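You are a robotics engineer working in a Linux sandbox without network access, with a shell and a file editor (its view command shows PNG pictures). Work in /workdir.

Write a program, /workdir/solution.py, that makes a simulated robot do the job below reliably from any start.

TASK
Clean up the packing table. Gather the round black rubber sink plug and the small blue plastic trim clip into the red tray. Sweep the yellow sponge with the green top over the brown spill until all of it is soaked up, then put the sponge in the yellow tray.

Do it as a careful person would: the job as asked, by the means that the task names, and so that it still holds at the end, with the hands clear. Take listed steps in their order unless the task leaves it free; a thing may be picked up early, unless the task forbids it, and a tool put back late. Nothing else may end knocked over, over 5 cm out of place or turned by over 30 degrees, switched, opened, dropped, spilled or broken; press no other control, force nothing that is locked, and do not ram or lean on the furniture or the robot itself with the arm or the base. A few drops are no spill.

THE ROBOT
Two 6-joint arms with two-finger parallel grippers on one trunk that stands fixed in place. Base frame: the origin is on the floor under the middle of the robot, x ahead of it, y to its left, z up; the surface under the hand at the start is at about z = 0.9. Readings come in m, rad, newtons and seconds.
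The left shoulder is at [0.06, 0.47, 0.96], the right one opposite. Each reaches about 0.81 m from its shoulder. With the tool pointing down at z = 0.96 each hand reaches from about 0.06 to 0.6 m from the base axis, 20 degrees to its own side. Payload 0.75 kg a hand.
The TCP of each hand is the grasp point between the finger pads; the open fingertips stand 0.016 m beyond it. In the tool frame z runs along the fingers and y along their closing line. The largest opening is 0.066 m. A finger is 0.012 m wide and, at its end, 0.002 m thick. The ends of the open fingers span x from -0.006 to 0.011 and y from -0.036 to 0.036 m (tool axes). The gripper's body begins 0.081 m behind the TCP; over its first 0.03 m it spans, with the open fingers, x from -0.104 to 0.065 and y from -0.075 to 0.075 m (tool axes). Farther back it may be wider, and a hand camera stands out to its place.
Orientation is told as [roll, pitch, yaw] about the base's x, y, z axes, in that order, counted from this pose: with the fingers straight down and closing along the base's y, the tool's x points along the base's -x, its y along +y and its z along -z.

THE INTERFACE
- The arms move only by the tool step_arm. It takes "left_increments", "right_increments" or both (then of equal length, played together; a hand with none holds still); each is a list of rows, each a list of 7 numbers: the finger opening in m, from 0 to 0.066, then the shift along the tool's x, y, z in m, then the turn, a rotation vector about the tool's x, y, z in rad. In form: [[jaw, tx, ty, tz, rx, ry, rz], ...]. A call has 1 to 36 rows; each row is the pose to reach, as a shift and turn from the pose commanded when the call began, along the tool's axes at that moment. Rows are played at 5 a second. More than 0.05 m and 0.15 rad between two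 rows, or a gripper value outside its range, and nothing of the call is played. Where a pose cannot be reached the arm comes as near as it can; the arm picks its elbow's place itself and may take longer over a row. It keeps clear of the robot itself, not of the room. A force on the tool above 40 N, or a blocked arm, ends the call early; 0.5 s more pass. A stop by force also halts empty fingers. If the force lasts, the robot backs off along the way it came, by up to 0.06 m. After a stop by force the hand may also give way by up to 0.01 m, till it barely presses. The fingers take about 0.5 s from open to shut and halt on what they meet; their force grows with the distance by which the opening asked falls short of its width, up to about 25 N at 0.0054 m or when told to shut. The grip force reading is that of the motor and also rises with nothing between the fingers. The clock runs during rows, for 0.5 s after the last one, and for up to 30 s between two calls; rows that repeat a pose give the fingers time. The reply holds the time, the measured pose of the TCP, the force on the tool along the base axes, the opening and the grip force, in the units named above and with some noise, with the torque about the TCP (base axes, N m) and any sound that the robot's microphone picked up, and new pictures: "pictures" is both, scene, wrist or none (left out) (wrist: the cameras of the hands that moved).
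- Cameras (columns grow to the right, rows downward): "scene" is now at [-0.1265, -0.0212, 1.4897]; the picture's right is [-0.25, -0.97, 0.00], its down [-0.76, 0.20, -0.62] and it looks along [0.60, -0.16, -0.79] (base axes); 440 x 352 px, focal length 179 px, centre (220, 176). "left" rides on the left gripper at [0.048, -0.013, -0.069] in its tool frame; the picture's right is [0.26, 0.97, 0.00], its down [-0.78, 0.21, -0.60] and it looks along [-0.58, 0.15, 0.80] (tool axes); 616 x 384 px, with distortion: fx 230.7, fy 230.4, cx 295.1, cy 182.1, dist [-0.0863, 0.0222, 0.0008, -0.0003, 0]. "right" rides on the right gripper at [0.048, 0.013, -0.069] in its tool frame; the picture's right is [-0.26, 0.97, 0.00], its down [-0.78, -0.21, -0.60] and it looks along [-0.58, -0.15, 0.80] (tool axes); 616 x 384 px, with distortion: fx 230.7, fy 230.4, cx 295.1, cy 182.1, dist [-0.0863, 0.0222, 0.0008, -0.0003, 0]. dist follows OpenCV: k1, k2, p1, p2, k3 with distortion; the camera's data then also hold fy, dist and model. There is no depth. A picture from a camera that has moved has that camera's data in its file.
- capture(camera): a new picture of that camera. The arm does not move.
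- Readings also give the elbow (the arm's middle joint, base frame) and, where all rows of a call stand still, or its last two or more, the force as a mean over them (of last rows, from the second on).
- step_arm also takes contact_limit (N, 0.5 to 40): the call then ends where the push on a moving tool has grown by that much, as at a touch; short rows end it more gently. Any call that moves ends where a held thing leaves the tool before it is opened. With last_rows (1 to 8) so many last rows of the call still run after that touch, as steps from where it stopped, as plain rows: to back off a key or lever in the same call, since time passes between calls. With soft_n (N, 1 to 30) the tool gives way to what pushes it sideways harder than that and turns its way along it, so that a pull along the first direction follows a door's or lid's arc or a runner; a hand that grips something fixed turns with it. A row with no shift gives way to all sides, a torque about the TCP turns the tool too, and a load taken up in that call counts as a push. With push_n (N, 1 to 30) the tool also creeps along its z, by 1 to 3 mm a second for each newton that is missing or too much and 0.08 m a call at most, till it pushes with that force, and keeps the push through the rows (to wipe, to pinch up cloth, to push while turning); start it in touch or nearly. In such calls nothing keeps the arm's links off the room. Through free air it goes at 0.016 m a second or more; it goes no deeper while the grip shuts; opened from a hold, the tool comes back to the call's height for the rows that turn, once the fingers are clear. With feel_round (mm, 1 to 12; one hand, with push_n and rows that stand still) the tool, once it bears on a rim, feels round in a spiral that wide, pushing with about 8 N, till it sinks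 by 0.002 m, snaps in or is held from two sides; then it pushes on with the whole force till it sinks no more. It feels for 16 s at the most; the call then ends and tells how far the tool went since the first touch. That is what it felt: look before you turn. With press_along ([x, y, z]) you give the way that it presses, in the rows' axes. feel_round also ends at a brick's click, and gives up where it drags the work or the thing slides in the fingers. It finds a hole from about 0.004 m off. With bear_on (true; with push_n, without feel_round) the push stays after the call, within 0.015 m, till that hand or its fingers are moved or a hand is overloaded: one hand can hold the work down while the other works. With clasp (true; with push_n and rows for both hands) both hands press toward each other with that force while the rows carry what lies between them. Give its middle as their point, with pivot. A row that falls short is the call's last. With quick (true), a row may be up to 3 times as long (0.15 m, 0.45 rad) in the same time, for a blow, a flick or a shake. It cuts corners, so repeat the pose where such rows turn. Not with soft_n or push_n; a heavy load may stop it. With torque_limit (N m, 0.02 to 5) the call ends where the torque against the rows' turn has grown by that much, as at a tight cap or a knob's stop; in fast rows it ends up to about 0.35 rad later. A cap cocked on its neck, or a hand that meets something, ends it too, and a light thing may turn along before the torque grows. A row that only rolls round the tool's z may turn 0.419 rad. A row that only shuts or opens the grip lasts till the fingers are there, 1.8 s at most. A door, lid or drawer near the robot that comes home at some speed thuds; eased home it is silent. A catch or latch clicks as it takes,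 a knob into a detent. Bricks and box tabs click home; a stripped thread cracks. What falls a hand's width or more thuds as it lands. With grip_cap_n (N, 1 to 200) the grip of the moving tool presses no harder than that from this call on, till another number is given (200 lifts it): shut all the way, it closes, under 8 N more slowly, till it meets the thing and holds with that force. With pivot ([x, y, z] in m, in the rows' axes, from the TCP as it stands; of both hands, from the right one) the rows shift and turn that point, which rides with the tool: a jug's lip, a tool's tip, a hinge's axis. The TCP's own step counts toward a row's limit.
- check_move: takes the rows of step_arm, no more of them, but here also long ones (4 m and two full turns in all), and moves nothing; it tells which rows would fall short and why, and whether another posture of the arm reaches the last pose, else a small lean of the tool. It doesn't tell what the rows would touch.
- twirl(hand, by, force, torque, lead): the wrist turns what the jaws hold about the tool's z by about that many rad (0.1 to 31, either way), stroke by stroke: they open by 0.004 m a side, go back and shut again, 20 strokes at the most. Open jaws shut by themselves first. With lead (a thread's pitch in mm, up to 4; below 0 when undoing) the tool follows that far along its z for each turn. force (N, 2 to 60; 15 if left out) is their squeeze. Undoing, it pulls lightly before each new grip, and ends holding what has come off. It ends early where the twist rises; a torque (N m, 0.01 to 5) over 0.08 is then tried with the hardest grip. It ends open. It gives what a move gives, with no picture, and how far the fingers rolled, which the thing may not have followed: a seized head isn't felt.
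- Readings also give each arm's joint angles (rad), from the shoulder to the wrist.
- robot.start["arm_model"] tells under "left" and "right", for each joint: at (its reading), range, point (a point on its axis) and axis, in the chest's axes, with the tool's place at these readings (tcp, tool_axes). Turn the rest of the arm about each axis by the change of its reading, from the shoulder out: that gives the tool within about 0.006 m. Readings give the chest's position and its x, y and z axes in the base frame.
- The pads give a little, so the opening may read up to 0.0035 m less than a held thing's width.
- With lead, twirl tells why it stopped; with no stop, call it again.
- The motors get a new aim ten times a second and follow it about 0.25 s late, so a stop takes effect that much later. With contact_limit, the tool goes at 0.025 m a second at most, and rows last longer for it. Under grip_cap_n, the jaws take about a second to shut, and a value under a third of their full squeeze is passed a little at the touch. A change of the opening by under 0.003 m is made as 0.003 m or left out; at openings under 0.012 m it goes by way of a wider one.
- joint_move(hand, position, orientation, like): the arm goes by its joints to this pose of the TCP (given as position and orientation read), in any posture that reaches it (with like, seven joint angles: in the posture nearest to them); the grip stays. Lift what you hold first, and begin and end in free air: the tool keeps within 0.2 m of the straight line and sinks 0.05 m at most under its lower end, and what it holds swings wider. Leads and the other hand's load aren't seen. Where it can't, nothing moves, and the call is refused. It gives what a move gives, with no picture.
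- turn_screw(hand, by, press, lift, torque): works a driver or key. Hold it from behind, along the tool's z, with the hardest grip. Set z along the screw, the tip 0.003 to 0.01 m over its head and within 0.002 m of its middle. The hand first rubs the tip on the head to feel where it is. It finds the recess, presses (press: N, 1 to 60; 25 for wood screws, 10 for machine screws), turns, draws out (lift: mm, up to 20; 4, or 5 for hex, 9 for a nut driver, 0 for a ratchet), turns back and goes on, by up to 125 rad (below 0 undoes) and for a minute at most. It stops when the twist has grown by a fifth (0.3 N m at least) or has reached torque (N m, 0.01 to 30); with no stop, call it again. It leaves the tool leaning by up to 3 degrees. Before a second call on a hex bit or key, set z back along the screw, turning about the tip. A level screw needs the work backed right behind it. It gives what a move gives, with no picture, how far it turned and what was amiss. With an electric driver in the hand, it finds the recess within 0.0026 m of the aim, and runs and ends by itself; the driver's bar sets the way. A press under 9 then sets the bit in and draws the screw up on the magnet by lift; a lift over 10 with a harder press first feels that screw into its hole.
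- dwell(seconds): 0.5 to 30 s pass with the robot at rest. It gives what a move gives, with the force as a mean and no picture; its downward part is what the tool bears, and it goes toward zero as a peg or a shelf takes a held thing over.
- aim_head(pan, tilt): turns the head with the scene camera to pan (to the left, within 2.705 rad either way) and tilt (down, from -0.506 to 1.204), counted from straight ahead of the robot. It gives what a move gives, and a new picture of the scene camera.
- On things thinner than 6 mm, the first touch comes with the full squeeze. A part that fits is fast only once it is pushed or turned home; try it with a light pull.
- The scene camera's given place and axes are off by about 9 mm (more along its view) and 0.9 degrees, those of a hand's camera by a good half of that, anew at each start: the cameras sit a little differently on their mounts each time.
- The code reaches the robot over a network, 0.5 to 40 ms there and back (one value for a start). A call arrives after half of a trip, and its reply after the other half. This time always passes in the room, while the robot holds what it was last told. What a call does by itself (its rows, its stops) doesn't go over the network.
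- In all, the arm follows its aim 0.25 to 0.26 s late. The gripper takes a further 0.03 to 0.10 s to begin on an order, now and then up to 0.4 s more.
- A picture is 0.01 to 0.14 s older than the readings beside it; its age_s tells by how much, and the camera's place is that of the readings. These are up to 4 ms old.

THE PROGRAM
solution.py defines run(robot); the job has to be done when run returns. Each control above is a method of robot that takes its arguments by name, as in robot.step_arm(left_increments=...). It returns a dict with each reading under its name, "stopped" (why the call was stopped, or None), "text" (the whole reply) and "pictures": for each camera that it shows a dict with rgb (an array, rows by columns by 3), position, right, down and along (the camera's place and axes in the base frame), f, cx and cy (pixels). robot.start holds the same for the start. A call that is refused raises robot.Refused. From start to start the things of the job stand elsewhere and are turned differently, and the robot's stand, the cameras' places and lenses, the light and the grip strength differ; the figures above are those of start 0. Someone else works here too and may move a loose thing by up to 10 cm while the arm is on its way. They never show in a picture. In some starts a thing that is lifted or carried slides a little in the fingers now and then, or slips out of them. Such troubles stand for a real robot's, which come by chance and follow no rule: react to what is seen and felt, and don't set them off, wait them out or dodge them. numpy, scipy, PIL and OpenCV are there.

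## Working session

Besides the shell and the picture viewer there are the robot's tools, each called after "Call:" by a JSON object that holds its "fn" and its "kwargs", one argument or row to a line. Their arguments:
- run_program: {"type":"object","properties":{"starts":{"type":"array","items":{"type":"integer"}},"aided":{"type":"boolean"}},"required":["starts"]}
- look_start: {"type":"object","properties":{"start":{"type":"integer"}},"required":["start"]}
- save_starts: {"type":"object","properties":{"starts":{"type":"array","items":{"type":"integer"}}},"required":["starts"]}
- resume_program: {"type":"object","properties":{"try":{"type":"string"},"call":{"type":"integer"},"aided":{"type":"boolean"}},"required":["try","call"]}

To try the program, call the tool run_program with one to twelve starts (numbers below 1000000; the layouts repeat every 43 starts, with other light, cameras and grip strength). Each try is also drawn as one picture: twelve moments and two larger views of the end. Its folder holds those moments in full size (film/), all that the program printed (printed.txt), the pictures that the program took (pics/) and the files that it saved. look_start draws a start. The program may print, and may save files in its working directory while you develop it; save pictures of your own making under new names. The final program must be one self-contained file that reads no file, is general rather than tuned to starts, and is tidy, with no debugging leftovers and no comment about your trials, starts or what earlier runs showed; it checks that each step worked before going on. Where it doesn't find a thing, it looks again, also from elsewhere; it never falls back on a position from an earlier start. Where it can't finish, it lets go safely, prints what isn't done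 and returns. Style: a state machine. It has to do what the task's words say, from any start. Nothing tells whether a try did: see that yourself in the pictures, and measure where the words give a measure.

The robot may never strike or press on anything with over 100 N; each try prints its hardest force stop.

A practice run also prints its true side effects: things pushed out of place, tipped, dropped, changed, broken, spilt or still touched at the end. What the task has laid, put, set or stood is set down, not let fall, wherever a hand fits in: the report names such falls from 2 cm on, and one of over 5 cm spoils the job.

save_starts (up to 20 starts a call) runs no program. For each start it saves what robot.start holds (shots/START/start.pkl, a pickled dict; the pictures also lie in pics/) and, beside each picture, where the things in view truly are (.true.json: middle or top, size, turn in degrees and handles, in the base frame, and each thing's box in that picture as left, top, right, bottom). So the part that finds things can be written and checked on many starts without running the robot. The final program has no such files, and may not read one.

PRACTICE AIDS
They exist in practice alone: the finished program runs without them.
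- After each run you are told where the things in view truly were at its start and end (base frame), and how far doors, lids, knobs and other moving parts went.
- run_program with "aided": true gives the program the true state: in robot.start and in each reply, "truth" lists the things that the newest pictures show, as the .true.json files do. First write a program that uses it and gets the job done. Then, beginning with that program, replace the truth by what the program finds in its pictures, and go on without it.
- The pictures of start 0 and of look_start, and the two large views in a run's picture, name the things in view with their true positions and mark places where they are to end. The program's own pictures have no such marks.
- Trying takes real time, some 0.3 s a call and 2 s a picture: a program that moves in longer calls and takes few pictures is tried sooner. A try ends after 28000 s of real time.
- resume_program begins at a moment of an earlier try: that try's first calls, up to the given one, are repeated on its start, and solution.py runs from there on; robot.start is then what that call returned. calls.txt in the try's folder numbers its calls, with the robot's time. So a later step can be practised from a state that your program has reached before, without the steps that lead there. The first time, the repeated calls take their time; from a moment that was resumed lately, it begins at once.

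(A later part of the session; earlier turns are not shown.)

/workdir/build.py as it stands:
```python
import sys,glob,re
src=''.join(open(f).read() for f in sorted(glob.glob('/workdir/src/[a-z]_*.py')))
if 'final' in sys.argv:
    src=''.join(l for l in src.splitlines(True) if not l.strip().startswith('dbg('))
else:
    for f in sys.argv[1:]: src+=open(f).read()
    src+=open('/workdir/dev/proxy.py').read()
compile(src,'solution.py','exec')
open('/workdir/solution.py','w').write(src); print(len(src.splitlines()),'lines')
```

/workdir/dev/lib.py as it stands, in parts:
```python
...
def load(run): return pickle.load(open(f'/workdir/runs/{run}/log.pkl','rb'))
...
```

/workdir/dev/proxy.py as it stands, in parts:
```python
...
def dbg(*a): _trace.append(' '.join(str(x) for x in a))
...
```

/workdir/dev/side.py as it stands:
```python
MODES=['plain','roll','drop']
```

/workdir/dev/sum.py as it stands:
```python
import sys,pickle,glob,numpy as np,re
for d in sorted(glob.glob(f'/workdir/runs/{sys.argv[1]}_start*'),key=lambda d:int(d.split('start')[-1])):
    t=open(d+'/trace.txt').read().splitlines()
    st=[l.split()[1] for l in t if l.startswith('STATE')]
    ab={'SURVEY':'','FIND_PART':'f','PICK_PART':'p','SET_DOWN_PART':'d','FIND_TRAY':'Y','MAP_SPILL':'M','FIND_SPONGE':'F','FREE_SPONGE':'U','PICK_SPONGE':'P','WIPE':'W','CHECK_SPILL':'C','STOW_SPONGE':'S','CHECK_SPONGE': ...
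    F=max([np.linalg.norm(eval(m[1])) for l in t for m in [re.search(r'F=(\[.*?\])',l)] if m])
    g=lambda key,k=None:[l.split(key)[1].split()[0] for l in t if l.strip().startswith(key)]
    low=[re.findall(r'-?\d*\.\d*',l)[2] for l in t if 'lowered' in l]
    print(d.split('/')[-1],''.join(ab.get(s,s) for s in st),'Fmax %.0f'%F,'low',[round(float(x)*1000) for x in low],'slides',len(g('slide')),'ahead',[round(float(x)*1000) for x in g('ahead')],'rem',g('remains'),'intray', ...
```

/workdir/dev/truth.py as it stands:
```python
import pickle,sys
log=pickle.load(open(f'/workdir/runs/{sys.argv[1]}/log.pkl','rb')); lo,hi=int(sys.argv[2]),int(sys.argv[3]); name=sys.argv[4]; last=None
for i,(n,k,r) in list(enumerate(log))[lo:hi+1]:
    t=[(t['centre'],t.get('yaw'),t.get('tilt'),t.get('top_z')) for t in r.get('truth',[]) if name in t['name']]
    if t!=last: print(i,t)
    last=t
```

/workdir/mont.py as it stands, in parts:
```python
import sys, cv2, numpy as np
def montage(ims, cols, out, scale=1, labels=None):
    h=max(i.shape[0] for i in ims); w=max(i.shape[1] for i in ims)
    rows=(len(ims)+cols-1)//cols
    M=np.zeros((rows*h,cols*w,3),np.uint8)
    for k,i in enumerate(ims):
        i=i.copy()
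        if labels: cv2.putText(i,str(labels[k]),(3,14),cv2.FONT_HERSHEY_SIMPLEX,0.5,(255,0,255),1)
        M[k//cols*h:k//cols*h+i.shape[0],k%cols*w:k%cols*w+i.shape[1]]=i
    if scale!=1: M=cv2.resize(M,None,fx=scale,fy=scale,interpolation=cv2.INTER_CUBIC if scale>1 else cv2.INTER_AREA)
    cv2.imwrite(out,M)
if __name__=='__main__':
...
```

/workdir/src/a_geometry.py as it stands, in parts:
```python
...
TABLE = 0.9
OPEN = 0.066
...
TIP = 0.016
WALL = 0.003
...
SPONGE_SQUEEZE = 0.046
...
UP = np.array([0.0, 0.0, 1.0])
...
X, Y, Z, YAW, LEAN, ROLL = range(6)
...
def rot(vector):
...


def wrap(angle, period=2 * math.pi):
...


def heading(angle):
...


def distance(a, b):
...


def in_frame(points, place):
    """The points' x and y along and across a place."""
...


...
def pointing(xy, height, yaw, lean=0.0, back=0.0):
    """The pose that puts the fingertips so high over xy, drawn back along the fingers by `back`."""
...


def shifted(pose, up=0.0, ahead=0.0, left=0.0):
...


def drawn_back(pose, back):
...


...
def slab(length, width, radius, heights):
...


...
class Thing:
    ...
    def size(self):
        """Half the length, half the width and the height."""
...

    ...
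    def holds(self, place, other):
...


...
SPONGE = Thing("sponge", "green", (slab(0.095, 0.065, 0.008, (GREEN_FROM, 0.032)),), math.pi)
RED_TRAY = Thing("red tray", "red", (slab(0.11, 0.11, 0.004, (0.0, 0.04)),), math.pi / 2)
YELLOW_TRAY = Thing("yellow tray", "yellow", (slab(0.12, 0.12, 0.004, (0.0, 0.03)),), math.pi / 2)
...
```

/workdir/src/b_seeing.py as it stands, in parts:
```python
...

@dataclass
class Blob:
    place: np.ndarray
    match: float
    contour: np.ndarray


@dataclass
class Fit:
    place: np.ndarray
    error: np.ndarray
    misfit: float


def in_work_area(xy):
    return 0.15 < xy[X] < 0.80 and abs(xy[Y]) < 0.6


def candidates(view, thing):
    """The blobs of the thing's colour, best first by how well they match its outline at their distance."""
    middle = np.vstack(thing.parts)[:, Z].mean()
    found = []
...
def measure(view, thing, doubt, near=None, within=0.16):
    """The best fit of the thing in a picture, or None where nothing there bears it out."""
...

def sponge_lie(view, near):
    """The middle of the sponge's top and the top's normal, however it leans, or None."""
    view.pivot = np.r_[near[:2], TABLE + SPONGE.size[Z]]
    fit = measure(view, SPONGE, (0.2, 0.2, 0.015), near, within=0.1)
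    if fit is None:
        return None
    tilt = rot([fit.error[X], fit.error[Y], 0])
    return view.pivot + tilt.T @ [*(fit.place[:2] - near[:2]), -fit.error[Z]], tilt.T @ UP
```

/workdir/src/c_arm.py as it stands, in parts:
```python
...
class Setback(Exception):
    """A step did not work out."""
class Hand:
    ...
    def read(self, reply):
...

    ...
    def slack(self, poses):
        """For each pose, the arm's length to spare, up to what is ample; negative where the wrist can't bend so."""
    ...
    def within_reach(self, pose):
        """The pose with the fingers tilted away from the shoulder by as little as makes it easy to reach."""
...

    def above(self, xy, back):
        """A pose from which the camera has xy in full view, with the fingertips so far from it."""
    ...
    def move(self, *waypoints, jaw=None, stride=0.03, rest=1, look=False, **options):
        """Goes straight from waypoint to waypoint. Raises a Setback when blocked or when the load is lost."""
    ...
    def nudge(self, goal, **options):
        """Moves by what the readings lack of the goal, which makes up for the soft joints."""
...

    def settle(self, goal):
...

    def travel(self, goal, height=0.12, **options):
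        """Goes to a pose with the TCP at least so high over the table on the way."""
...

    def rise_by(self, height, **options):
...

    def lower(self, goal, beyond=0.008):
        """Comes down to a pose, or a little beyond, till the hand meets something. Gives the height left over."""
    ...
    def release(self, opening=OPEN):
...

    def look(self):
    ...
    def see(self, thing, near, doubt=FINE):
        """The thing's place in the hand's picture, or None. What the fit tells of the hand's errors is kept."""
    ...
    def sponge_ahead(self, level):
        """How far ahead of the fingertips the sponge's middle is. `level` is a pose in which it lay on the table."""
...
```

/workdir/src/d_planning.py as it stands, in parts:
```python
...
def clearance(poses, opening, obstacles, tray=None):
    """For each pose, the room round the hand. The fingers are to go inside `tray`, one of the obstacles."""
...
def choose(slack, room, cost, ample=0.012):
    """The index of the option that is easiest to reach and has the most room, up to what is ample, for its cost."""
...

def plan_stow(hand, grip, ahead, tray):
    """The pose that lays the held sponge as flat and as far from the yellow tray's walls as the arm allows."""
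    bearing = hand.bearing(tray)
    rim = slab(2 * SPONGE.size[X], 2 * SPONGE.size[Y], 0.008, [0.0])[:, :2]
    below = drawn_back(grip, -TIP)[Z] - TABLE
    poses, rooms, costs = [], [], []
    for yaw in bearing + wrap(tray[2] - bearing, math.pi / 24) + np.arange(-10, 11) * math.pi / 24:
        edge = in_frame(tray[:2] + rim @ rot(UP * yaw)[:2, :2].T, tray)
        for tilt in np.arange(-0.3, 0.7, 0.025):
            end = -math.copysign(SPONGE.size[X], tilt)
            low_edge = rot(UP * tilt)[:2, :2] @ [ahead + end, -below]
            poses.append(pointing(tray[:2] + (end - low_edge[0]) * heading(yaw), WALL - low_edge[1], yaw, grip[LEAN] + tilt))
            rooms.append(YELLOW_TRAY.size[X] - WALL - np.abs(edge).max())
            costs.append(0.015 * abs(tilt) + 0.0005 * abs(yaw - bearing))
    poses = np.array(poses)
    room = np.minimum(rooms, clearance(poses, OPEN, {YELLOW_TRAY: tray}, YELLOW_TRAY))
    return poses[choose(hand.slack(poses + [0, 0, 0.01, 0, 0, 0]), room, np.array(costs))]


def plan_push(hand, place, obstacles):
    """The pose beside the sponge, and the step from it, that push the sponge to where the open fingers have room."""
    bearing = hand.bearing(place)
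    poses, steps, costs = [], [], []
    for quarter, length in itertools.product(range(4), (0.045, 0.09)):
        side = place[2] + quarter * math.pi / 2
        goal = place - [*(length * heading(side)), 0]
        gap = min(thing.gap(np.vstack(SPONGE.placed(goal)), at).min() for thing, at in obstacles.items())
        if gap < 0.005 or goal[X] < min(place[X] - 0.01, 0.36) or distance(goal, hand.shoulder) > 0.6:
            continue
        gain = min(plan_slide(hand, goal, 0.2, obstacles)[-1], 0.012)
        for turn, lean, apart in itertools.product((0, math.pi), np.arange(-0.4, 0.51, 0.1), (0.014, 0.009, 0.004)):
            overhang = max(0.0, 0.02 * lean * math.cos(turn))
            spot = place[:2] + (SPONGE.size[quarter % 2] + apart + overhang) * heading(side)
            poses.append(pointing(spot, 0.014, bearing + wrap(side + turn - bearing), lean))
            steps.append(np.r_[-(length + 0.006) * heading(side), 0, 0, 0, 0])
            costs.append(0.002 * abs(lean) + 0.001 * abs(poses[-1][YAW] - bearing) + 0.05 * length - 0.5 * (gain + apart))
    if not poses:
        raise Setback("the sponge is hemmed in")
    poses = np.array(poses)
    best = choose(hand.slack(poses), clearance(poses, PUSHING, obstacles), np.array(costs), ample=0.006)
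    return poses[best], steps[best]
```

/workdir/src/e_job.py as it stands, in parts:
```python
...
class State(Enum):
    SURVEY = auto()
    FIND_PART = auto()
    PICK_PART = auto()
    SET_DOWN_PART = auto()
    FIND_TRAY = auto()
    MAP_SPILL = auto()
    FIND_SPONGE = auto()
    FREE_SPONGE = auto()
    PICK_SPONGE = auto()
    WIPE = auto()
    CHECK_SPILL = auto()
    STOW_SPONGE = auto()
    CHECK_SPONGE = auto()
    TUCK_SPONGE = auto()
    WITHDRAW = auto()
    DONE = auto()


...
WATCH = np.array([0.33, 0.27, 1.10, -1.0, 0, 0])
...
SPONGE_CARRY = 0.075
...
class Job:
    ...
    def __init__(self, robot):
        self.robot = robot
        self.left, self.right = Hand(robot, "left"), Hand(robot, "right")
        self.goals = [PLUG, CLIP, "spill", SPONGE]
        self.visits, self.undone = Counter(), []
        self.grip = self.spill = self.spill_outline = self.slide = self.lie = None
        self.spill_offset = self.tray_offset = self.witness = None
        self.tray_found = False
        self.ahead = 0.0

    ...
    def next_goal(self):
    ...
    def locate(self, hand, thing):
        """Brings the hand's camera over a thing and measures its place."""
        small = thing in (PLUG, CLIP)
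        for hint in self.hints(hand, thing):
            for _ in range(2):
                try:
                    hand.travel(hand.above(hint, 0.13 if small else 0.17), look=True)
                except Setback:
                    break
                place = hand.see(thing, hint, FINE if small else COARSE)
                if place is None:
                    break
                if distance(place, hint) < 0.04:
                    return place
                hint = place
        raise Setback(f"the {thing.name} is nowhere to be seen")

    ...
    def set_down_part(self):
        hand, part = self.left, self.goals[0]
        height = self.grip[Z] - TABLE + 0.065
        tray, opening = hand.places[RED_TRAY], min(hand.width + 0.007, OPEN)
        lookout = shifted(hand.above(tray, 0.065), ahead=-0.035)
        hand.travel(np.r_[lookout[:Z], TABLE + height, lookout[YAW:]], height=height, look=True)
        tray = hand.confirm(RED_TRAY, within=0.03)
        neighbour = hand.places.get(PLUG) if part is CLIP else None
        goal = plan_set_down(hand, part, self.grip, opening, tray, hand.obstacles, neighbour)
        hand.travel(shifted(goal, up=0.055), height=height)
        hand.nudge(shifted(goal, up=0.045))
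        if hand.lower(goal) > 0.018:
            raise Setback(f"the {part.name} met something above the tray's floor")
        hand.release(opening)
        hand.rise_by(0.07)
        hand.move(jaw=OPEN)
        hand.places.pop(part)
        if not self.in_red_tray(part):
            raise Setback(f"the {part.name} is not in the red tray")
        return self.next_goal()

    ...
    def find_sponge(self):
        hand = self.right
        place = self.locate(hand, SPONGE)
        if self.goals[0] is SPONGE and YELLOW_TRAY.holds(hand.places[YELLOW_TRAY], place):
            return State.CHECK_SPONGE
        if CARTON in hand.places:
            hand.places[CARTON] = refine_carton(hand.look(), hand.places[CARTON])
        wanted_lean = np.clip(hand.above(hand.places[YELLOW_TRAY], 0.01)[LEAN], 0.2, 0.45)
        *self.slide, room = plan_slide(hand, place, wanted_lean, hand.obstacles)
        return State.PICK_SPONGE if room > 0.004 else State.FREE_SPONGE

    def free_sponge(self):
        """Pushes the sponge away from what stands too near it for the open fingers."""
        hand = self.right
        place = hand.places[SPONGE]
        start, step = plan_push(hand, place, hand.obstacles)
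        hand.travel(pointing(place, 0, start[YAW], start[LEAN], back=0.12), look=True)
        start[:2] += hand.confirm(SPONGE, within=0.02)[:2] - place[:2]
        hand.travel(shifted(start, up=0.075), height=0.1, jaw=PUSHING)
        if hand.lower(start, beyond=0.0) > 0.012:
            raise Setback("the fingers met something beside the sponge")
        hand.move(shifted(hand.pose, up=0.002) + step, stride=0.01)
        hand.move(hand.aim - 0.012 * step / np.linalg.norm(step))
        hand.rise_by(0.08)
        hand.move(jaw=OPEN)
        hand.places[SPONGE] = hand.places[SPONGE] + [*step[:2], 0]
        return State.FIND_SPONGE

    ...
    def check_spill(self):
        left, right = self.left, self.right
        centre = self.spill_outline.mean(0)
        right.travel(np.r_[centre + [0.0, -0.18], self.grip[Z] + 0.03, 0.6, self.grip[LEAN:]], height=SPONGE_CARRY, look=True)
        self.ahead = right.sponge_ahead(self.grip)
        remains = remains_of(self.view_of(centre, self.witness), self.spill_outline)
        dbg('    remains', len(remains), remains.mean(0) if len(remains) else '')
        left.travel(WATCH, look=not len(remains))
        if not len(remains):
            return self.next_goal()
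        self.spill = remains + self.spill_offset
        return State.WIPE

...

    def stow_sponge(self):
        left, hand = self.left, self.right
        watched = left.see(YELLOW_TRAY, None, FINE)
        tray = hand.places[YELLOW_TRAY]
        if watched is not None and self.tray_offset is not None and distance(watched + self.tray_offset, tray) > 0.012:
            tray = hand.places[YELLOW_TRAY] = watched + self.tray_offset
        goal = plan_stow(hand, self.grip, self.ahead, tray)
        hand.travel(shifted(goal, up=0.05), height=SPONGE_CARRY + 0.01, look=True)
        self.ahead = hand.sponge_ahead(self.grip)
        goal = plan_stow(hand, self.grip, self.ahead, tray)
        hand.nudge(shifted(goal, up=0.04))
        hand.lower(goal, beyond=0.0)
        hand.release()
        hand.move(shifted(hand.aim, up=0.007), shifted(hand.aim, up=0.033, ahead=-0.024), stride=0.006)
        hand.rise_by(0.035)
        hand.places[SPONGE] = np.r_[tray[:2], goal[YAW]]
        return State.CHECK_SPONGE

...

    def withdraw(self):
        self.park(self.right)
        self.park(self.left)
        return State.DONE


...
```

Call:
{"fn": "run_program", "kwargs": {
  "starts": [7,10,11,12],
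  "aided": true
}}

```text
start 7: the program crashed; ended at 40 s after 27 calls; force stops 0; side effects: none; picture: runs/027_start7/film.png
truly, at the start (base frame, m): trim clip middle [0.378, 0.203, 0.909], turned 28.0 degrees; parts tray middle [0.472, 0.055, 0.92], turned 0.0 degrees; sink plug middle [0.526, 0.167, 0.91], turned -20.0 degrees; sponge middle [0.349, -0.264, 0.916]; parts tray middle [0.597, -0.155, 0.915], turned 10.0 degrees; brake pad box middle [0.38, -0.45, 0.937], turned -86.0 degrees
truly, at the end (base frame, m): parts tray middle [0.472, 0.055, 0.92], turned 0.0 degrees; sink plug middle [0.526, 0.167, 0.91], turned -20.0 degrees; sponge middle [0.381, -0.216, 0.916]; parts tray middle [0.597, -0.155, 0.915], turned 10.0 degrees; brake pad box middle [0.38, -0.45, 0.937], turned -86.0 degrees; top packing table drawer middle [0.424, -0.405, 0.72], slid to 0.0 (shut 0.0, open 0.336); open job card middle [0.71, -0.43, 0.914], turned 90.0 degrees; fuel filter box middle [0.38, -0.63, 0.97], turned -98.0 degrees
truly, parts that move: top packing table drawer slides from 0 (shut) to 336 (open) mm: 0 at the start, 0 to 0 on the way, 0 at the end; second packing table drawer slides from 0 (shut) to 336 (open) mm: 0 at the start, 0 to 0 on the way, 0 at the end
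Traceback (most recent call last):
  File "solution.py", line 1262, in run
    try: _main(p)
         ~~~~~^^^
  File "solution.py", line 1228, in run
    t1=tru(); lie=sponge_lie(R.look(),low)
                  ~~~~~~~~~~^^^^^^^^^^^^^^
  File "solution.py", line 391, in sponge_lie
    fit = measure(view, SPONGE, (0.2, 0.2, 0.015), near, within=0.1)
  File "solution.py", line 329, in measure
    fit = min((fit_outline(view, thing, view.flat(points), start, doubt) for start in starts), key=lambda f: f.misfit)
  File "solution.py", line 329, in <genexpr>
    fit = min((fit_outline(view, thing, view.flat(points), start, doubt) for start in starts), key=lambda f: f.misfit)
               ~~~~~~~~~~~^^^^^^^^^^^^^^^^^^^^^^^^^^^^^^^^^^^^^^^^^^^^^^
  File "solution.py", line 297, in fit_outline
    x = least_squares(cost, np.r_[start, 0, 0, 0], x_scale=scale, max_nfev=40).x
        ~~~~~~~~~~~~~^^^^^^^^^^^^^^^^^^^^^^^^^^^^^^^^^^^^^^^^^^^^^^^^^^^^^^^^^
ValueError: Inconsistent shapes between `x_scale` and `x0`.

start 10: the program crashed; ended at 68 s after 44 calls; force stops 0; side effects: wash sponge is still touched; picture: runs/027_start10/film.png
truly, at the start (base frame, m): trim clip middle [0.369, 0.324, 0.909], turned -165.0 degrees; parts tray middle [0.449, 0.218, 0.92], turned 36.0 degrees; sink plug middle [0.631, 0.24, 0.91], turned -68.0 degrees; sponge middle [0.409, -0.198, 0.916]; parts tray middle [0.568, -0.135, 0.915], turned -38.0 degrees; brake pad box middle [0.43, -0.35, 0.937], turned -86.0 degrees
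truly, at the end (base frame, m): trim clip middle [0.369, 0.324, 0.909], turned -165.0 degrees; parts tray middle [0.449, 0.218, 0.92], turned 36.0 degrees; sink plug middle [0.631, 0.24, 0.91], turned -68.0 degrees; sponge middle [0.4, -0.088, 0.922]; parts tray middle [0.568, -0.135, 0.915], turned -38.0 degrees; brake pad box middle [0.43, -0.35, 0.937], turned -86.0 degrees; top packing table drawer middle [0.474, -0.305, 0.72], slid to 0.0 (shut 0.0, open 0.336); open job card middle [0.76, -0.33, 0.914], turned 90.0 degrees; fuel filter box middle [0.43, -0.53, 0.97], turned -98.0 degrees
truly, parts that move: top packing table drawer slides from 0 (shut) to 336 (open) mm: 0 at the start, 0 to 0 on the way, 0 at the end; scanner clear key slides from 0 (shut) to 4 (open) mm: -0 at the start, -0 to -0 on the way, -0 at the end; second packing table drawer slides from 0 (shut) to 336 (open) mm: 0 at the start, 0 to 0 on the way, 0 at the end
Traceback (most recent call last):
  File "solution.py", line 1262, in run
    try: _main(p)
         ~~~~~^^^
  File "solution.py", line 1228, in run
    t1=tru(); lie=sponge_lie(R.look(),low)
                  ~~~~~~~~~~^^^^^^^^^^^^^^
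  File "solution.py", line 391, in sponge_lie
    fit = measure(view, SPONGE, (0.2, 0.2, 0.015), near, within=0.1)
  File "solution.py", line 329, in measure
    fit = min((fit_outline(view, thing, view.flat(points), start, doubt) for start in starts), key=lambda f: f.misfit)
  File "solution.py", line 329, in <genexpr>
    fit = min((fit_outline(view, thing, view.flat(points), start, doubt) for start in starts), key=lambda f: f.misfit)
               ~~~~~~~~~~~^^^^^^^^^^^^^^^^^^^^^^^^^^^^^^^^^^^^^^^^^^^^^^
  File "solution.py", line 297, in fit_outline
    x = least_squares(cost, np.r_[start, 0, 0, 0], x_scale=scale, max_nfev=40).x
        ~~~~~~~~~~~~~^^^^^^^^^^^^^^^^^^^^^^^^^^^^^^^^^^^^^^^^^^^^^^^^^^^^^^^^^
ValueError: Inconsistent shapes between `x_scale` and `x0`.

start 11: the program crashed; ended at 42 s after 26 calls; force stops 0; side effects: wash sponge is still touched; picture: runs/027_start11/film.png
truly, at the start (base frame, m): trim clip middle [0.481, 0.203, 0.909], turned 24.0 degrees; parts tray middle [0.45, 0.096, 0.92], turned 90.0 degrees; sink plug middle [0.66, 0.209, 0.91], turned -61.0 degrees; sponge middle [0.403, -0.212, 0.916]; parts tray middle [0.553, -0.172, 0.915], turned -75.0 degrees; brake pad box middle [0.43, -0.4, 0.937], turned -86.0 degrees
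truly, at the end (base frame, m): trim clip middle [0.481, 0.203, 0.909], turned 24.0 degrees; parts tray middle [0.45, 0.096, 0.92], turned 90.0 degrees; sink plug middle [0.66, 0.209, 0.91], turned -61.0 degrees; sponge middle [0.425, -0.158, 0.92]; parts tray middle [0.553, -0.172, 0.915], turned -75.0 degrees; brake pad box middle [0.43, -0.4, 0.937], turned -86.0 degrees; top packing table drawer middle [0.474, -0.355, 0.72], slid to 0.0 (shut 0.0, open 0.336); open job card middle [0.76, -0.38, 0.914], turned 90.0 degrees; fuel filter box middle [0.43, -0.58, 0.97], turned -98.0 degrees
truly, parts that move: top packing table drawer slides from 0 (shut) to 336 (open) mm: 0 at the start, 0 to 0 on the way, 0 at the end; second packing table drawer slides from 0 (shut) to 336 (open) mm: 0 at the start, 0 to 0 on the way, 0 at the end
Traceback (most recent call last):
  File "solution.py", line 1262, in run
    try: _main(p)
         ~~~~~^^^
  File "solution.py", line 1228, in run
    t1=tru(); lie=sponge_lie(R.look(),low)
                  ~~~~~~~~~~^^^^^^^^^^^^^^
  File "solution.py", line 391, in sponge_lie
    fit = measure(view, SPONGE, (0.2, 0.2, 0.015), near, within=0.1)
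  File "solution.py", line 329, in measure
    fit = min((fit_outline(view, thing, view.flat(points), start, doubt) for start in starts), key=lambda f: f.misfit)
  File "solution.py", line 329, in <genexpr>
    fit = min((fit_outline(view, thing, view.flat(points), start, doubt) for start in starts), key=lambda f: f.misfit)
               ~~~~~~~~~~~^^^^^^^^^^^^^^^^^^^^^^^^^^^^^^^^^^^^^^^^^^^^^^
  File "solution.py", line 297, in fit_outline
    x = least_squares(cost, np.r_[start, 0, 0, 0], x_scale=scale, max_nfev=40).x
        ~~~~~~~~~~~~~^^^^^^^^^^^^^^^^^^^^^^^^^^^^^^^^^^^^^^^^^^^^^^^^^^^^^^^^^
ValueError: Inconsistent shapes between `x_scale` and `x0`.

start 12: the program crashed; ended at 61 s after 43 calls; force stops 0; side effects: none; picture: runs/027_start12/film.png
truly, at the start (base frame, m): trim clip middle [0.317, 0.248, 0.909], turned 75.0 degrees; parts tray middle [0.392, 0.039, 0.92], turned 125.0 degrees; sink plug middle [0.571, 0.037, 0.91], turned -6.0 degrees; sponge middle [0.368, -0.282, 0.916]; parts tray middle [0.597, -0.106, 0.915], turned 66.0 degrees; brake pad box middle [0.38, -0.45, 0.937], turned -86.0 degrees
truly, at the end (base frame, m): parts tray middle [0.392, 0.039, 0.92], turned 125.0 degrees; sink plug middle [0.571, 0.037, 0.91], turned -6.0 degrees; sponge middle [0.431, -0.19, 0.916]; parts tray middle [0.597, -0.106, 0.915], turned 66.0 degrees; brake pad box middle [0.38, -0.45, 0.937], turned -86.0 degrees; top packing table drawer middle [0.425, -0.405, 0.72], slid to 0.0 (shut 0.0, open 0.336); open job card middle [0.71, -0.43, 0.914], turned 90.0 degrees; fuel filter box middle [0.38, -0.63, 0.97], turned -98.0 degrees; oil filter box middle [0.446, -0.066, 0.532], turned -88.0 degrees
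truly, parts that move: top packing table drawer slides from 0 (shut) to 336 (open) mm: 0 at the start, 0 to 0 on the way, 0 at the end; second packing table drawer slides from 0 (shut) to 336 (open) mm: 0 at the start, 0 to 0 on the way, 0 at the end
Traceback (most recent call last):
  File "solution.py", line 1262, in run
    try: _main(p)
         ~~~~~^^^
  File "solution.py", line 1228, in run
    t1=tru(); lie=sponge_lie(R.look(),low)
                  ~~~~~~~~~~^^^^^^^^^^^^^^
  File "solution.py", line 391, in sponge_lie
    fit = measure(view, SPONGE, (0.2, 0.2, 0.015), near, within=0.1)
  File "solution.py", line 329, in measure
    fit = min((fit_outline(view, thing, view.flat(points), start, doubt) for start in starts), key=lambda f: f.misfit)
  File "solution.py", line 329, in <genexpr>
    fit = min((fit_outline(view, thing, view.flat(points), start, doubt) for start in starts), key=lambda f: f.misfit)
               ~~~~~~~~~~~^^^^^^^^^^^^^^^^^^^^^^^^^^^^^^^^^^^^^^^^^^^^^^
  File "solution.py", line 297, in fit_outline
    x = least_squares(cost, np.r_[start, 0, 0, 0], x_scale=scale, max_nfev=40).x
        ~~~~~~~~~~~~~^^^^^^^^^^^^^^^^^^^^^^^^^^^^^^^^^^^^^^^^^^^^^^^^^^^^^^^^^
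ValueError: Inconsistent shapes between `x_scale` and `x0`.
```

```bash
cd /workdir; sed -i 's/sponge_lie(R.look(),low)/sponge_lie(R.look(),low[[X,Y,YAW]])/' dev/exp10.py; python3 build.py dev/side.py dev/exp10.py
```

```text
1263 lines
```

Call:
{"fn": "run_program", "kwargs": {
  "starts": [7,10,11,12],
  "aided": true
}}

```text
start 7: the program ran to its end; ended at 437 s after 348 calls; force stops 0; side effects: none; picture: runs/028_start7/film.png
truly, at the start (base frame, m): trim clip middle [0.378, 0.203, 0.909], turned 28.0 degrees; parts tray middle [0.472, 0.055, 0.92], turned 0.0 degrees; sink plug middle [0.526, 0.167, 0.91], turned -20.0 degrees; sponge middle [0.349, -0.264, 0.916]; parts tray middle [0.597, -0.155, 0.915], turned 10.0 degrees; brake pad box middle [0.38, -0.45, 0.937], turned -86.0 degrees
truly, at the end (base frame, m): parts tray middle [0.472, 0.055, 0.92], turned 0.0 degrees; sink plug middle [0.526, 0.167, 0.91], turned -20.0 degrees; sponge middle [0.373, -0.204, 0.916]; parts tray middle [0.597, -0.155, 0.915], turned 10.0 degrees; brake pad box middle [0.38, -0.45, 0.937], turned -86.0 degrees; top packing table drawer middle [0.424, -0.405, 0.72], slid to 0.0 (shut 0.0, open 0.336); open job card middle [0.71, -0.43, 0.914], turned 90.0 degrees; fuel filter box middle [0.38, -0.63, 0.97], turned -98.0 degrees
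truly, parts that move: top packing table drawer slides from 0 (shut) to 336 (open) mm: 0 at the start, 0 to 0 on the way, 0 at the end; second packing table drawer slides from 0 (shut) to 336 (open) mm: 0 at the start, 0 to 0 on the way, 0 at the end
drop 0 | plain 0 | roll 0 | drop 0 | plain 0 | roll 0 | drop 13 16 17 0 | plain 0 | roll 0 | drop 12 0 | plain 24 0 | roll 0 |

start 10: the program ran to its end; ended at 471 s after 371 calls; force stops 0; side effects: none; picture: runs/028_start10/film.png
truly, at the start (base frame, m): trim clip middle [0.369, 0.324, 0.909], turned -165.0 degrees; parts tray middle [0.449, 0.218, 0.92], turned 36.0 degrees; sink plug middle [0.631, 0.24, 0.91], turned -68.0 degrees; sponge middle [0.409, -0.198, 0.916]; parts tray middle [0.568, -0.135, 0.915], turned -38.0 degrees; brake pad box middle [0.43, -0.35, 0.937], turned -86.0 degrees
truly, at the end (base frame, m): trim clip middle [0.369, 0.324, 0.909], turned -165.0 degrees; parts tray middle [0.449, 0.218, 0.92], turned 36.0 degrees; sink plug middle [0.631, 0.24, 0.91], turned -68.0 degrees; sponge middle [0.412, -0.083, 0.916]; parts tray middle [0.568, -0.135, 0.915], turned -38.0 degrees; brake pad box middle [0.43, -0.35, 0.937], turned -86.0 degrees; top packing table drawer middle [0.474, -0.305, 0.72], slid to 0.0 (shut 0.0, open 0.336); open job card middle [0.76, -0.33, 0.914], turned 90.0 degrees; fuel filter box middle [0.43, -0.53, 0.97], turned -98.0 degrees
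truly, parts that move: top packing table drawer slides from 0 (shut) to 336 (open) mm: 0 at the start, 0 to 0 on the way, 0 at the end; scanner clear key slides from 0 (shut) to 4 (open) mm: -0 at the start, -0 to -0 on the way, -0 at the end; second packing table drawer slides from 0 (shut) to 336 (open) mm: 0 at the start, 0 to 0 on the way, 0 at the end
plain 0 | roll 0 | drop 0 | plain 0 | roll 3 | drop 15 13 0 | plain 0 | roll 0 | drop 7 0 | plain 0 | roll 4 0 | drop 14 5 0 |

start 11: the program ran to its end; ended at 435 s after 347 calls; force stops 0; side effects: none; picture: runs/028_start11/film.png
truly, at the start (base frame, m): trim clip middle [0.481, 0.203, 0.909], turned 24.0 degrees; parts tray middle [0.45, 0.096, 0.92], turned 90.0 degrees; sink plug middle [0.66, 0.209, 0.91], turned -61.0 degrees; sponge middle [0.403, -0.212, 0.916]; parts tray middle [0.553, -0.172, 0.915], turned -75.0 degrees; brake pad box middle [0.43, -0.4, 0.937], turned -86.0 degrees
truly, at the end (base frame, m): trim clip middle [0.481, 0.203, 0.909], turned 24.0 degrees; parts tray middle [0.45, 0.096, 0.92], turned 90.0 degrees; sink plug middle [0.66, 0.209, 0.91], turned -61.0 degrees; sponge middle [0.426, -0.145, 0.916]; parts tray middle [0.557, -0.173, 0.915], turned -76.0 degrees; brake pad box middle [0.43, -0.4, 0.937], turned -86.0 degrees; top packing table drawer middle [0.474, -0.355, 0.72], slid to 0.0 (shut 0.0, open 0.336); open job card middle [0.76, -0.38, 0.914], turned 90.0 degrees; fuel filter box middle [0.43, -0.58, 0.97], turned -98.0 degrees
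truly, parts that move: top packing table drawer slides from 0 (shut) to 336 (open) mm: 0 at the start, 0 to 0 on the way, 0 at the end; second packing table drawer slides from 0 (shut) to 336 (open) mm: 0 at the start, 0 to 0 on the way, 0 at the end
drop 0 | plain 0 | roll 0 | drop 5 8 0 | plain 0 | roll 0 | drop 18 0 | plain 0 | roll 16 0 | drop 14 16 0 | plain 0 | roll 18 0 |

start 12: the program ran to its end; ended at 409 s after 321 calls; force stops 0; side effects: none; picture: runs/028_start12/film.png
truly, at the start (base frame, m): trim clip middle [0.317, 0.248, 0.909], turned 75.0 degrees; parts tray middle [0.392, 0.039, 0.92], turned 125.0 degrees; sink plug middle [0.571, 0.037, 0.91], turned -6.0 degrees; sponge middle [0.368, -0.282, 0.916]; parts tray middle [0.597, -0.106, 0.915], turned 66.0 degrees; brake pad box middle [0.38, -0.45, 0.937], turned -86.0 degrees
truly, at the end (base frame, m): parts tray middle [0.392, 0.039, 0.92], turned 125.0 degrees; sink plug middle [0.571, 0.037, 0.91], turned -6.0 degrees; sponge middle [0.385, -0.222, 0.916]; parts tray middle [0.597, -0.106, 0.915], turned 66.0 degrees; brake pad box middle [0.38, -0.45, 0.937], turned -86.0 degrees; top packing table drawer middle [0.425, -0.405, 0.72], slid to 0.0 (shut 0.0, open 0.336); open job card middle [0.71, -0.43, 0.914], turned 90.0 degrees; fuel filter box middle [0.38, -0.63, 0.97], turned -98.0 degrees
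truly, parts that move: top packing table drawer slides from 0 (shut) to 336 (open) mm: 0 at the start, 0 to 0 on the way, 0 at the end; second packing table drawer slides from 0 (shut) to 336 (open) mm: 0 at the start, 0 to 0 on the way, 0 at the end
plain 18 17 0 | roll 0 | drop 15 0 | 3 plain SETBACK the sponge is not where it was
roll 0 | drop 0 | plain 0 | roll 47 0 | drop 0 | plain 25 0 | roll 0 | drop 0 |
```

```bash
cd /workdir; python3 - <<'E'
import re,glob,numpy as np
rows=[]
for f in sorted(glob.glob('runs/028_*/trace.txt')):
    for l in open(f):
        if 'LIE' in l:
            n=[float(x) for x in re.findall(r'-?\d+\.?\d*(?:e-?\d+)?',l)]
            if 'None' in l: rows.append((round(1000*(n[4]-0.932)),None,None,f[5:16],int(n[0])))
            else: rows.append((round(1000*(n[4]-0.932)),round(1000*(n[7]-0.932),1),round(float(np.degrees(np.arccos(min(1,n[10])))),1),f[5:16],int(n[0])))
flat=[r for r in rows if r[0]<1]; print('flat',len(flat),[r for r in flat if r[1] is None]); a=np.array([r[1:3] for r in flat if r[1] is not None]); print(a.min(0),a.max(0),np.sort(a[:,1])[-6:])
print([r[:3] if r[1] is not None else r for r in sorted(rows,key=lambda r:r[0]) if r[0]>=1])
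E
```

```text
flat 46 []
[-1.  0.] [3.  1.6] [0.8 0.8 0.8 0.8 1.4 1.6]
[(3, 0.8, 3.2), (4, 1.5, 5.1), (5, 2.2, 5.4), (6, 2.7, 6.8), (8, 2.8, 8.3), (9, 4.2, 9.9), (13, 7.2, 12.0), (14, 7.1, 12.7), (14, 8.4, 12.7), (15, 7.4, 14.6), (15, 6.5, 12.2), (16, 8.2, 15.5), (16, 8.0, 13.8), (17, 7.1, 17.8), (17, 7.9, 17.0), (17, 10.6, 16.9), (18, 8.6, 12.5), (18, 10.9, 11.2), (19, 8.2, 17.5), (19, 8.0, 20.3), (19, 9.4, 16.5), (25, 11.9, 19.2), (26, 18.1, 11.5), (48, None, None, '028_start12', 211)]
```

```bash
cd /workdir; python3 - <<'E'
import pickle,cv2,numpy as np,sys,re
sys.path.insert(0,'/workdir')
from mont import montage
ims=[];lab=[]
for d in ['018_start0','018_start7','018_start10','018_start11','018_start12','018_start13']:
    log=pickle.load(open(f'runs/{d}/log.pkl','rb')); t=open(f'runs/{d}/trace.txt').read()
    i=int(re.search(r'#(\d+) r',t[t.index('STATE STOW'):])[1])
    ims.append(np.ascontiguousarray(log[i][2]['pictures']['right']['rgb'][...,::-1])); lab.append(f'{d} {i}')
montage(ims,3,'tmp/a.png',0.8,lab)
E
python3 dev/truth.py 018_start7 0 120 'parts tray' | grep -n '0.915' | cut -c1-140 | awk 'NR<4 || /0.53/' | head -8; grep -n 'STATE\|#6[0-9] ' runs/018_start7/trace.txt | cut -c1-100 | sed -n 8,24p
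```

```text
1:0 [([0.472, 0.055, 0.92], 0.0, 0, None), ([0.597, -0.155, 0.915], 10.0, 0, None)]
2:29 [([0.474, 0.055, 0.92], -2.0, 0, None), ([0.597, -0.155, 0.915], 10.0, 0, None)]
3:30 [([0.473, 0.056, 0.92], -2.0, 0, None), ([0.597, -0.155, 0.915], 10.0, 0, None)]
6:63 [([0.47, 0.057, 0.92], -2.0, 0, None), ([0.53, -0.115, 0.915], 10.0, 0, None)]
8:95 [([0.47, 0.057, 0.92], -2.0, 0, None), ([0.532, -0.113, 0.915], 9.0, 0, None)]
111:  #60 l t=97.5 n=1 p=[0.4666, 0.0734, 0.9746] o=[0.063, -0.162, -1.557] F=[16.54, -15.94, 1.83] 
112:  #61 l t=100.5 n=12 p=[0.4377, 0.0889, 1.0664] o=[-0.018, -0.251, -0.789] F=[19.93, -18.74, 9.5
116:STATE FIND_TRAY
117:  #62 r t=105.0 n=19 p=[0.5362, -0.1936, 1.0754] o=[0.012, -0.337, 0.522] F=[-19.91, -12.5, -11.
121:  #63 r t=107.0 n=7 p=[0.5588, -0.1772, 0.9905] o=[-0.041, -0.319, 0.543] F=[-1.01, -1.25, 3.96]
126:  #64 r t=108.1 n=2 p=[0.5579, -0.1778, 0.9934] o=[-0.04, -0.314, 0.543] F=[-22.4, -13.9, -8.5] 
127:STATE FIND_TRAY
128:  #65 r t=110.0 n=7 p=[0.4929, -0.1483, 1.0556] o=[-0.049, -0.22, 0.653] F=[-1.6, -1.8, -8.79] w
132:  #66 r t=111.9 n=6 p=[0.5023, -0.1362, 0.9976] o=[-0.046, -0.227, 0.661] F=[3.79, 2.58, 6.91] w
136:  #67 l t=114.8 n=11 p=[0.3335, 0.2696, 1.0928] o=[-0.039, -0.04, -0.996] F=[11.14, -8.95, 4.47]
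139:STATE MAP_SPILL
140:  #68 l t=118.0 n=13 p=[0.2233, 0.472, 1.1149] o=[-0.037, -0.03, -0.503] F=[8.44, -0.84, 6.05] w
141:  #69 r t=122.7 n=21 p=[0.2231, -0.4688, 1.1365] o=[-0.044, -0.017, 0.501] F=[9.04, 1.68, 8.02] 
151:STATE FIND_SPONGE
157:STATE PICK_SPONGE
208:STATE WIPE
228:STATE CHECK_SPILL
```

View /workdir/tmp/a.png

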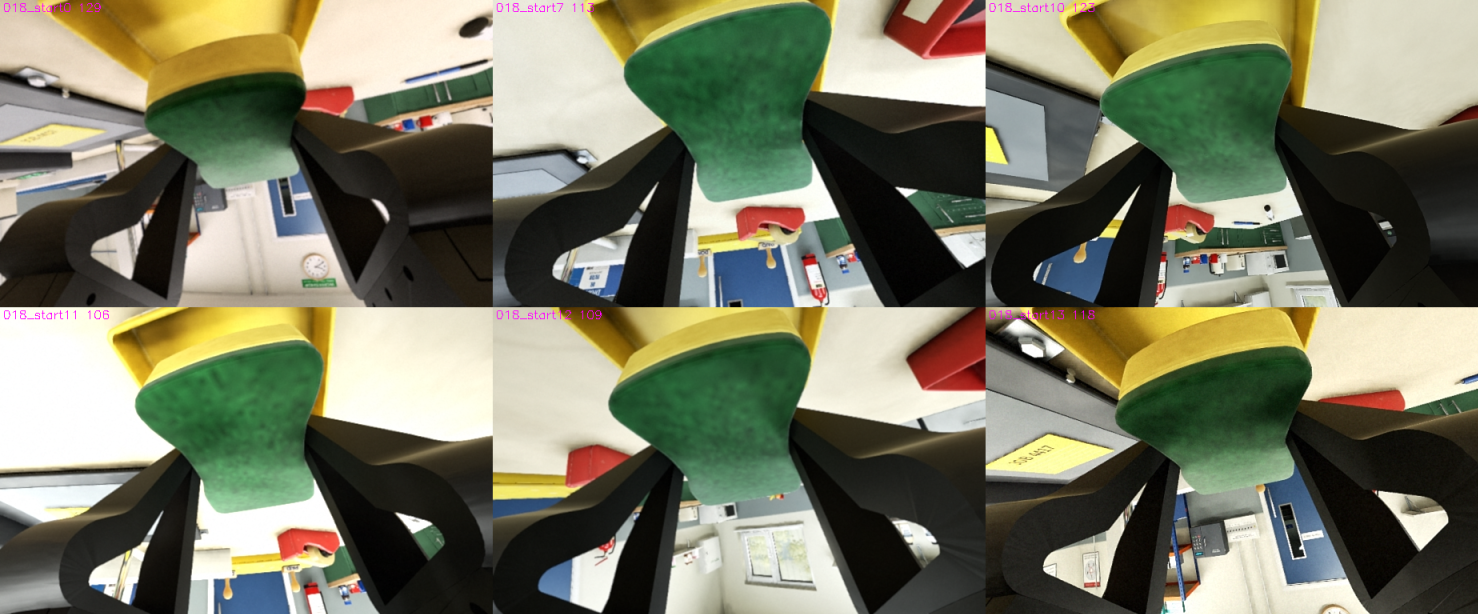

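```bash
cd /workdir; cp -r src tmp/src_ctx3; python3 - <<'E'
import re
def sub(path,old,new):
    s=open(path).read(); assert s.count(old)==1,(path,old[:60],s.count(old)); open(path,'w').write(s.replace(old,new))
def between(path,a,b,new):
    s=open(path).read(); i=s.index(a); j=s.index(b,i) if b else len(s); open(path,'w').write(s[:i]+new+s[j:])
J='src/e_job.py'; P='src/d_planning.py'; B='src/b_seeing.py'; C='src/c_arm.py'
between(B,'def sponge_lie',None,'''@dataclass
class Lie:
    """How the sponge lies: the middle of its top, and the top's normal."""
    top: np.ndarray
    normal: np.ndarray

    def level(self, tilt):
        return self.normal[Z] > math.cos(tilt) and self.top[Z] < TABLE + SPONGE.size[Z] + 0.018


def sponge_lie(view, near):
    """The lie of the sponge near a place, however it leans, or None."""
    view.pivot = np.r_[near[:2], TABLE + SPONGE.size[Z]]
    fit = measure(view, SPONGE, (0.2, 0.2, 0.015), near)
    if fit is None:
        return None
    tilt = rot([fit.error[X], fit.error[Y], 0])
    lie = Lie(view.pivot + tilt.T @ [*(fit.place[:2] - near[:2]), -fit.error[Z]], tilt.T @ UP)
    dbg('    lie', lie.top, 'tilt %.1f' % math.degrees(math.acos(lie.normal[Z])))
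    return lie
''')
between(P,'def plan_stow','def plan_push','''def plan_stow(hand, grip, ahead, tray):
    """The pose in which the held sponge meets the yellow tray's floor, and the one in which it has come to lie flat."""
    bearing = hand.bearing(tray)
    rim = slab(2 * SPONGE.size[X], 2 * SPONGE.size[Y], 0.008, [0.0])[:, :2]
    below = drawn_back(grip, -TIP)[Z] - TABLE
    touching, flat, rooms, costs = [], [], [], []
    for yaw in bearing + wrap(tray[2] - bearing, math.pi / 24) + np.arange(-10, 11) * math.pi / 24:
        edge = in_frame(tray[:2] + rim @ rot(UP * yaw)[:2, :2].T, tray)
        for tilt in np.arange(-0.3, 0.7, 0.025):
            end = -math.copysign(SPONGE.size[X], tilt)
            low_edge = rot(UP * tilt)[:2, :2] @ [ahead + end, -below]
            pose = pointing(tray[:2] - ahead * heading(yaw), WALL + below, yaw, grip[LEAN] + tilt)
            flat.append(pose)
            touching.append(shifted(pose, up=-low_edge[1] - below, ahead=0.6 * (ahead + end - low_edge[0])))
            rooms.append(YELLOW_TRAY.size[X] - WALL - np.abs(edge).max())
            costs.append(0.015 * abs(tilt) + 0.0005 * abs(yaw - bearing))
    flat = np.array(flat)
    room = np.minimum(rooms, clearance(flat, OPEN, {YELLOW_TRAY: tray}, YELLOW_TRAY))
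    best = choose(hand.slack(flat + [0, 0, 0.01, 0, 0, 0]), room, np.array(costs))
    return touching[best], flat[best]


''')
sub(J,"    CHECK_SPONGE = auto()\n    TUCK_SPONGE = auto()\n","    LEAVE_SPONGE = auto()\n    UNHOOK_SPONGE = auto()\n")
sub(J,"    FREE_SPONGE = auto()\n","    LEVEL_SPONGE = auto()\n    FREE_SPONGE = auto()\n")
sub(J,"self.slide = self.lie = None","self.slide = self.lie = self.stowed = None")
sub(J,'''        """Brings the hand's camera over a thing and measures its place."""''','''        """Brings the hand's camera over a thing and measures its place. Gives None for a sponge that leans."""''')
sub(J,'''                    break
                place = hand.see(thing''','''                    break
                if thing is SPONGE:
                    self.lie = sponge_lie(hand.look(), hint)
                    if self.lie is not None and not self.lie.level(0.16):
                        return None
                place = hand.see(thing''')
sub(J,'''        if self.goals[0] is SPONGE and YELLOW_TRAY.holds(hand.places[YELLOW_TRAY], place):
            return State.CHECK_SPONGE
''','''        if place is None:
            return State.LEVEL_SPONGE
        if self.goals[0] is SPONGE and YELLOW_TRAY.holds(hand.places[YELLOW_TRAY], place):
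            dbg('    sponge top in tray', in_frame(place, hand.places[YELLOW_TRAY]))
            return self.next_goal()
''')
sub(J,'''    def free_sponge(self):''','''    def level_sponge(self):
        """Presses on a sponge that rests on an edge and draws it off: into the yellow tray if it is over that."""
        hand, tray, lie = self.right, self.right.places[YELLOW_TRAY], self.lie
        bottom = lie.top - SPONGE.size[Z] * lie.normal
        if YELLOW_TRAY.holds(tray, bottom):
            step = tray[:2] - bottom[:2]
        else:
            step = 0.04 * lie.normal[:2] / max(np.linalg.norm(lie.normal[:2]), 0.1)
        start = pointing(lie.top, lie.top[Z] - TABLE - 0.014, hand.bearing(lie.top), hand.above(lie.top, 0.02)[LEAN])
        end = pointing(lie.top[:2] + step, SPONGE.size[Z] - 0.012, start[YAW], start[LEAN])
        hand.travel(shifted(start, up=0.05), height=0.1, jaw=0.02)
        hand.nudge(hand.within_reach(shifted(start, up=0.025)))
        hand.move(hand.within_reach(start), hand.within_reach(end), stride=0.005)
        hand.rise_by(0.06, stride=0.01)
        hand.move(jaw=OPEN)
        hand.places[SPONGE] = np.r_[lie.top[:2] + step, 0]
        return State.FIND_SPONGE

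    def free_sponge(self):''')
between(J,'    def stow_sponge','    def withdraw','''    def tray_has_moved(self):
        """The left hand looks at the yellow tray and passes its new place on to the right."""
        watched = self.left.see(YELLOW_TRAY, None)
        if watched is None or self.tray_offset is None:
            return False
        moved = distance(watched + self.tray_offset, self.right.places[YELLOW_TRAY]) > 0.012
        dbg('    watched', (watched + self.tray_offset - self.right.places[YELLOW_TRAY]) * 1000)
        if moved:
            self.right.places[YELLOW_TRAY] = watched + self.tray_offset
        return moved

    def stow_sponge(self):
        hand = self.right
        self.left.travel(WATCH, look=True)
        self.tray_has_moved()
        touching, _ = plan_stow(hand, self.grip, self.ahead, hand.places[YELLOW_TRAY])
        hand.travel(shifted(touching, up=0.05), height=SPONGE_CARRY + 0.01, look=True)
        self.ahead = hand.sponge_ahead(self.grip)
        self.left.move(look=True)
        if self.tray_has_moved():
            raise Setback("the yellow tray is not where it was")
        tray = hand.places[YELLOW_TRAY]
        touching, flat = plan_stow(hand, self.grip, self.ahead, tray)
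        hand.nudge(shifted(touching, up=0.04))
        hand.lower(touching, beyond=0.0)
        hand.settle(flat)
        hand.release()
        self.stowed, hand.places[SPONGE] = flat, np.r_[tray[:2], flat[YAW]]
        return State.LEAVE_SPONGE

    def leave_sponge(self):
        """A fingertip can catch in the sponge's side, so the hand rises in steps and sees that the sponge stays."""
        hand = self.right
        for height in (0.034, 0.048):
            goal = hand.within_reach(shifted(self.stowed, up=height))
            hand.nudge(goal, stride=0.006)
            hand.nudge(goal, look=True)
            lie = sponge_lie(hand.look(), hand.places[SPONGE])
            if lie is None or not lie.level(0.07):
                return State.UNHOOK_SPONGE
        hand.rise_by(0.03)
        return State.FIND_SPONGE

    def unhook_sponge(self):
        """Takes the sponge back down, and centres it between the fingers for another try."""
        hand = self.right
        hand.nudge(shifted(hand.pose, up=-0.018), stride=0.006)
        hand.settle(np.r_[hand.pose[:Z], self.stowed[Z:]])
        hand.move(jaw=SPONGE_SQUEEZE, rest=3)
        hand.release()
        return State.LEAVE_SPONGE

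''')
sub(J,"        left.travel(WATCH, look=not len(remains))\n","        left.travel(WATCH)\n")
sub(J,'''        tray, opening = hand.places[RED_TRAY], min(hand.width + 0.007, OPEN)
''','''        tray = hand.places[RED_TRAY] if self.visits[State.SET_DOWN_PART] < 3 else self.locate(hand, RED_TRAY)
        opening = min(hand.width + 0.007, OPEN)
''')
s=open('dev/sum.py').read().replace("'CHECK_SPONGE':'K','TUCK_SPONGE':'T'","'LEAVE_SPONGE':'L','UNHOOK_SPONGE':'H','LEVEL_SPONGE':'T'")
s=s.replace("if 'sponge top' in l])","if 'sponge top' in l],'tilt',[l.split('tilt ')[1] for l in t if l.startswith('    lie')],'watch',[[round(float(x)) for x in re.findall(r'-?\\d+\\.\\d*',l)[:2]] for l in t if 'watched' in l])")
open('dev/sum.py','w').write(s)
E
python3 build.py
```

```text
1275 lines
```

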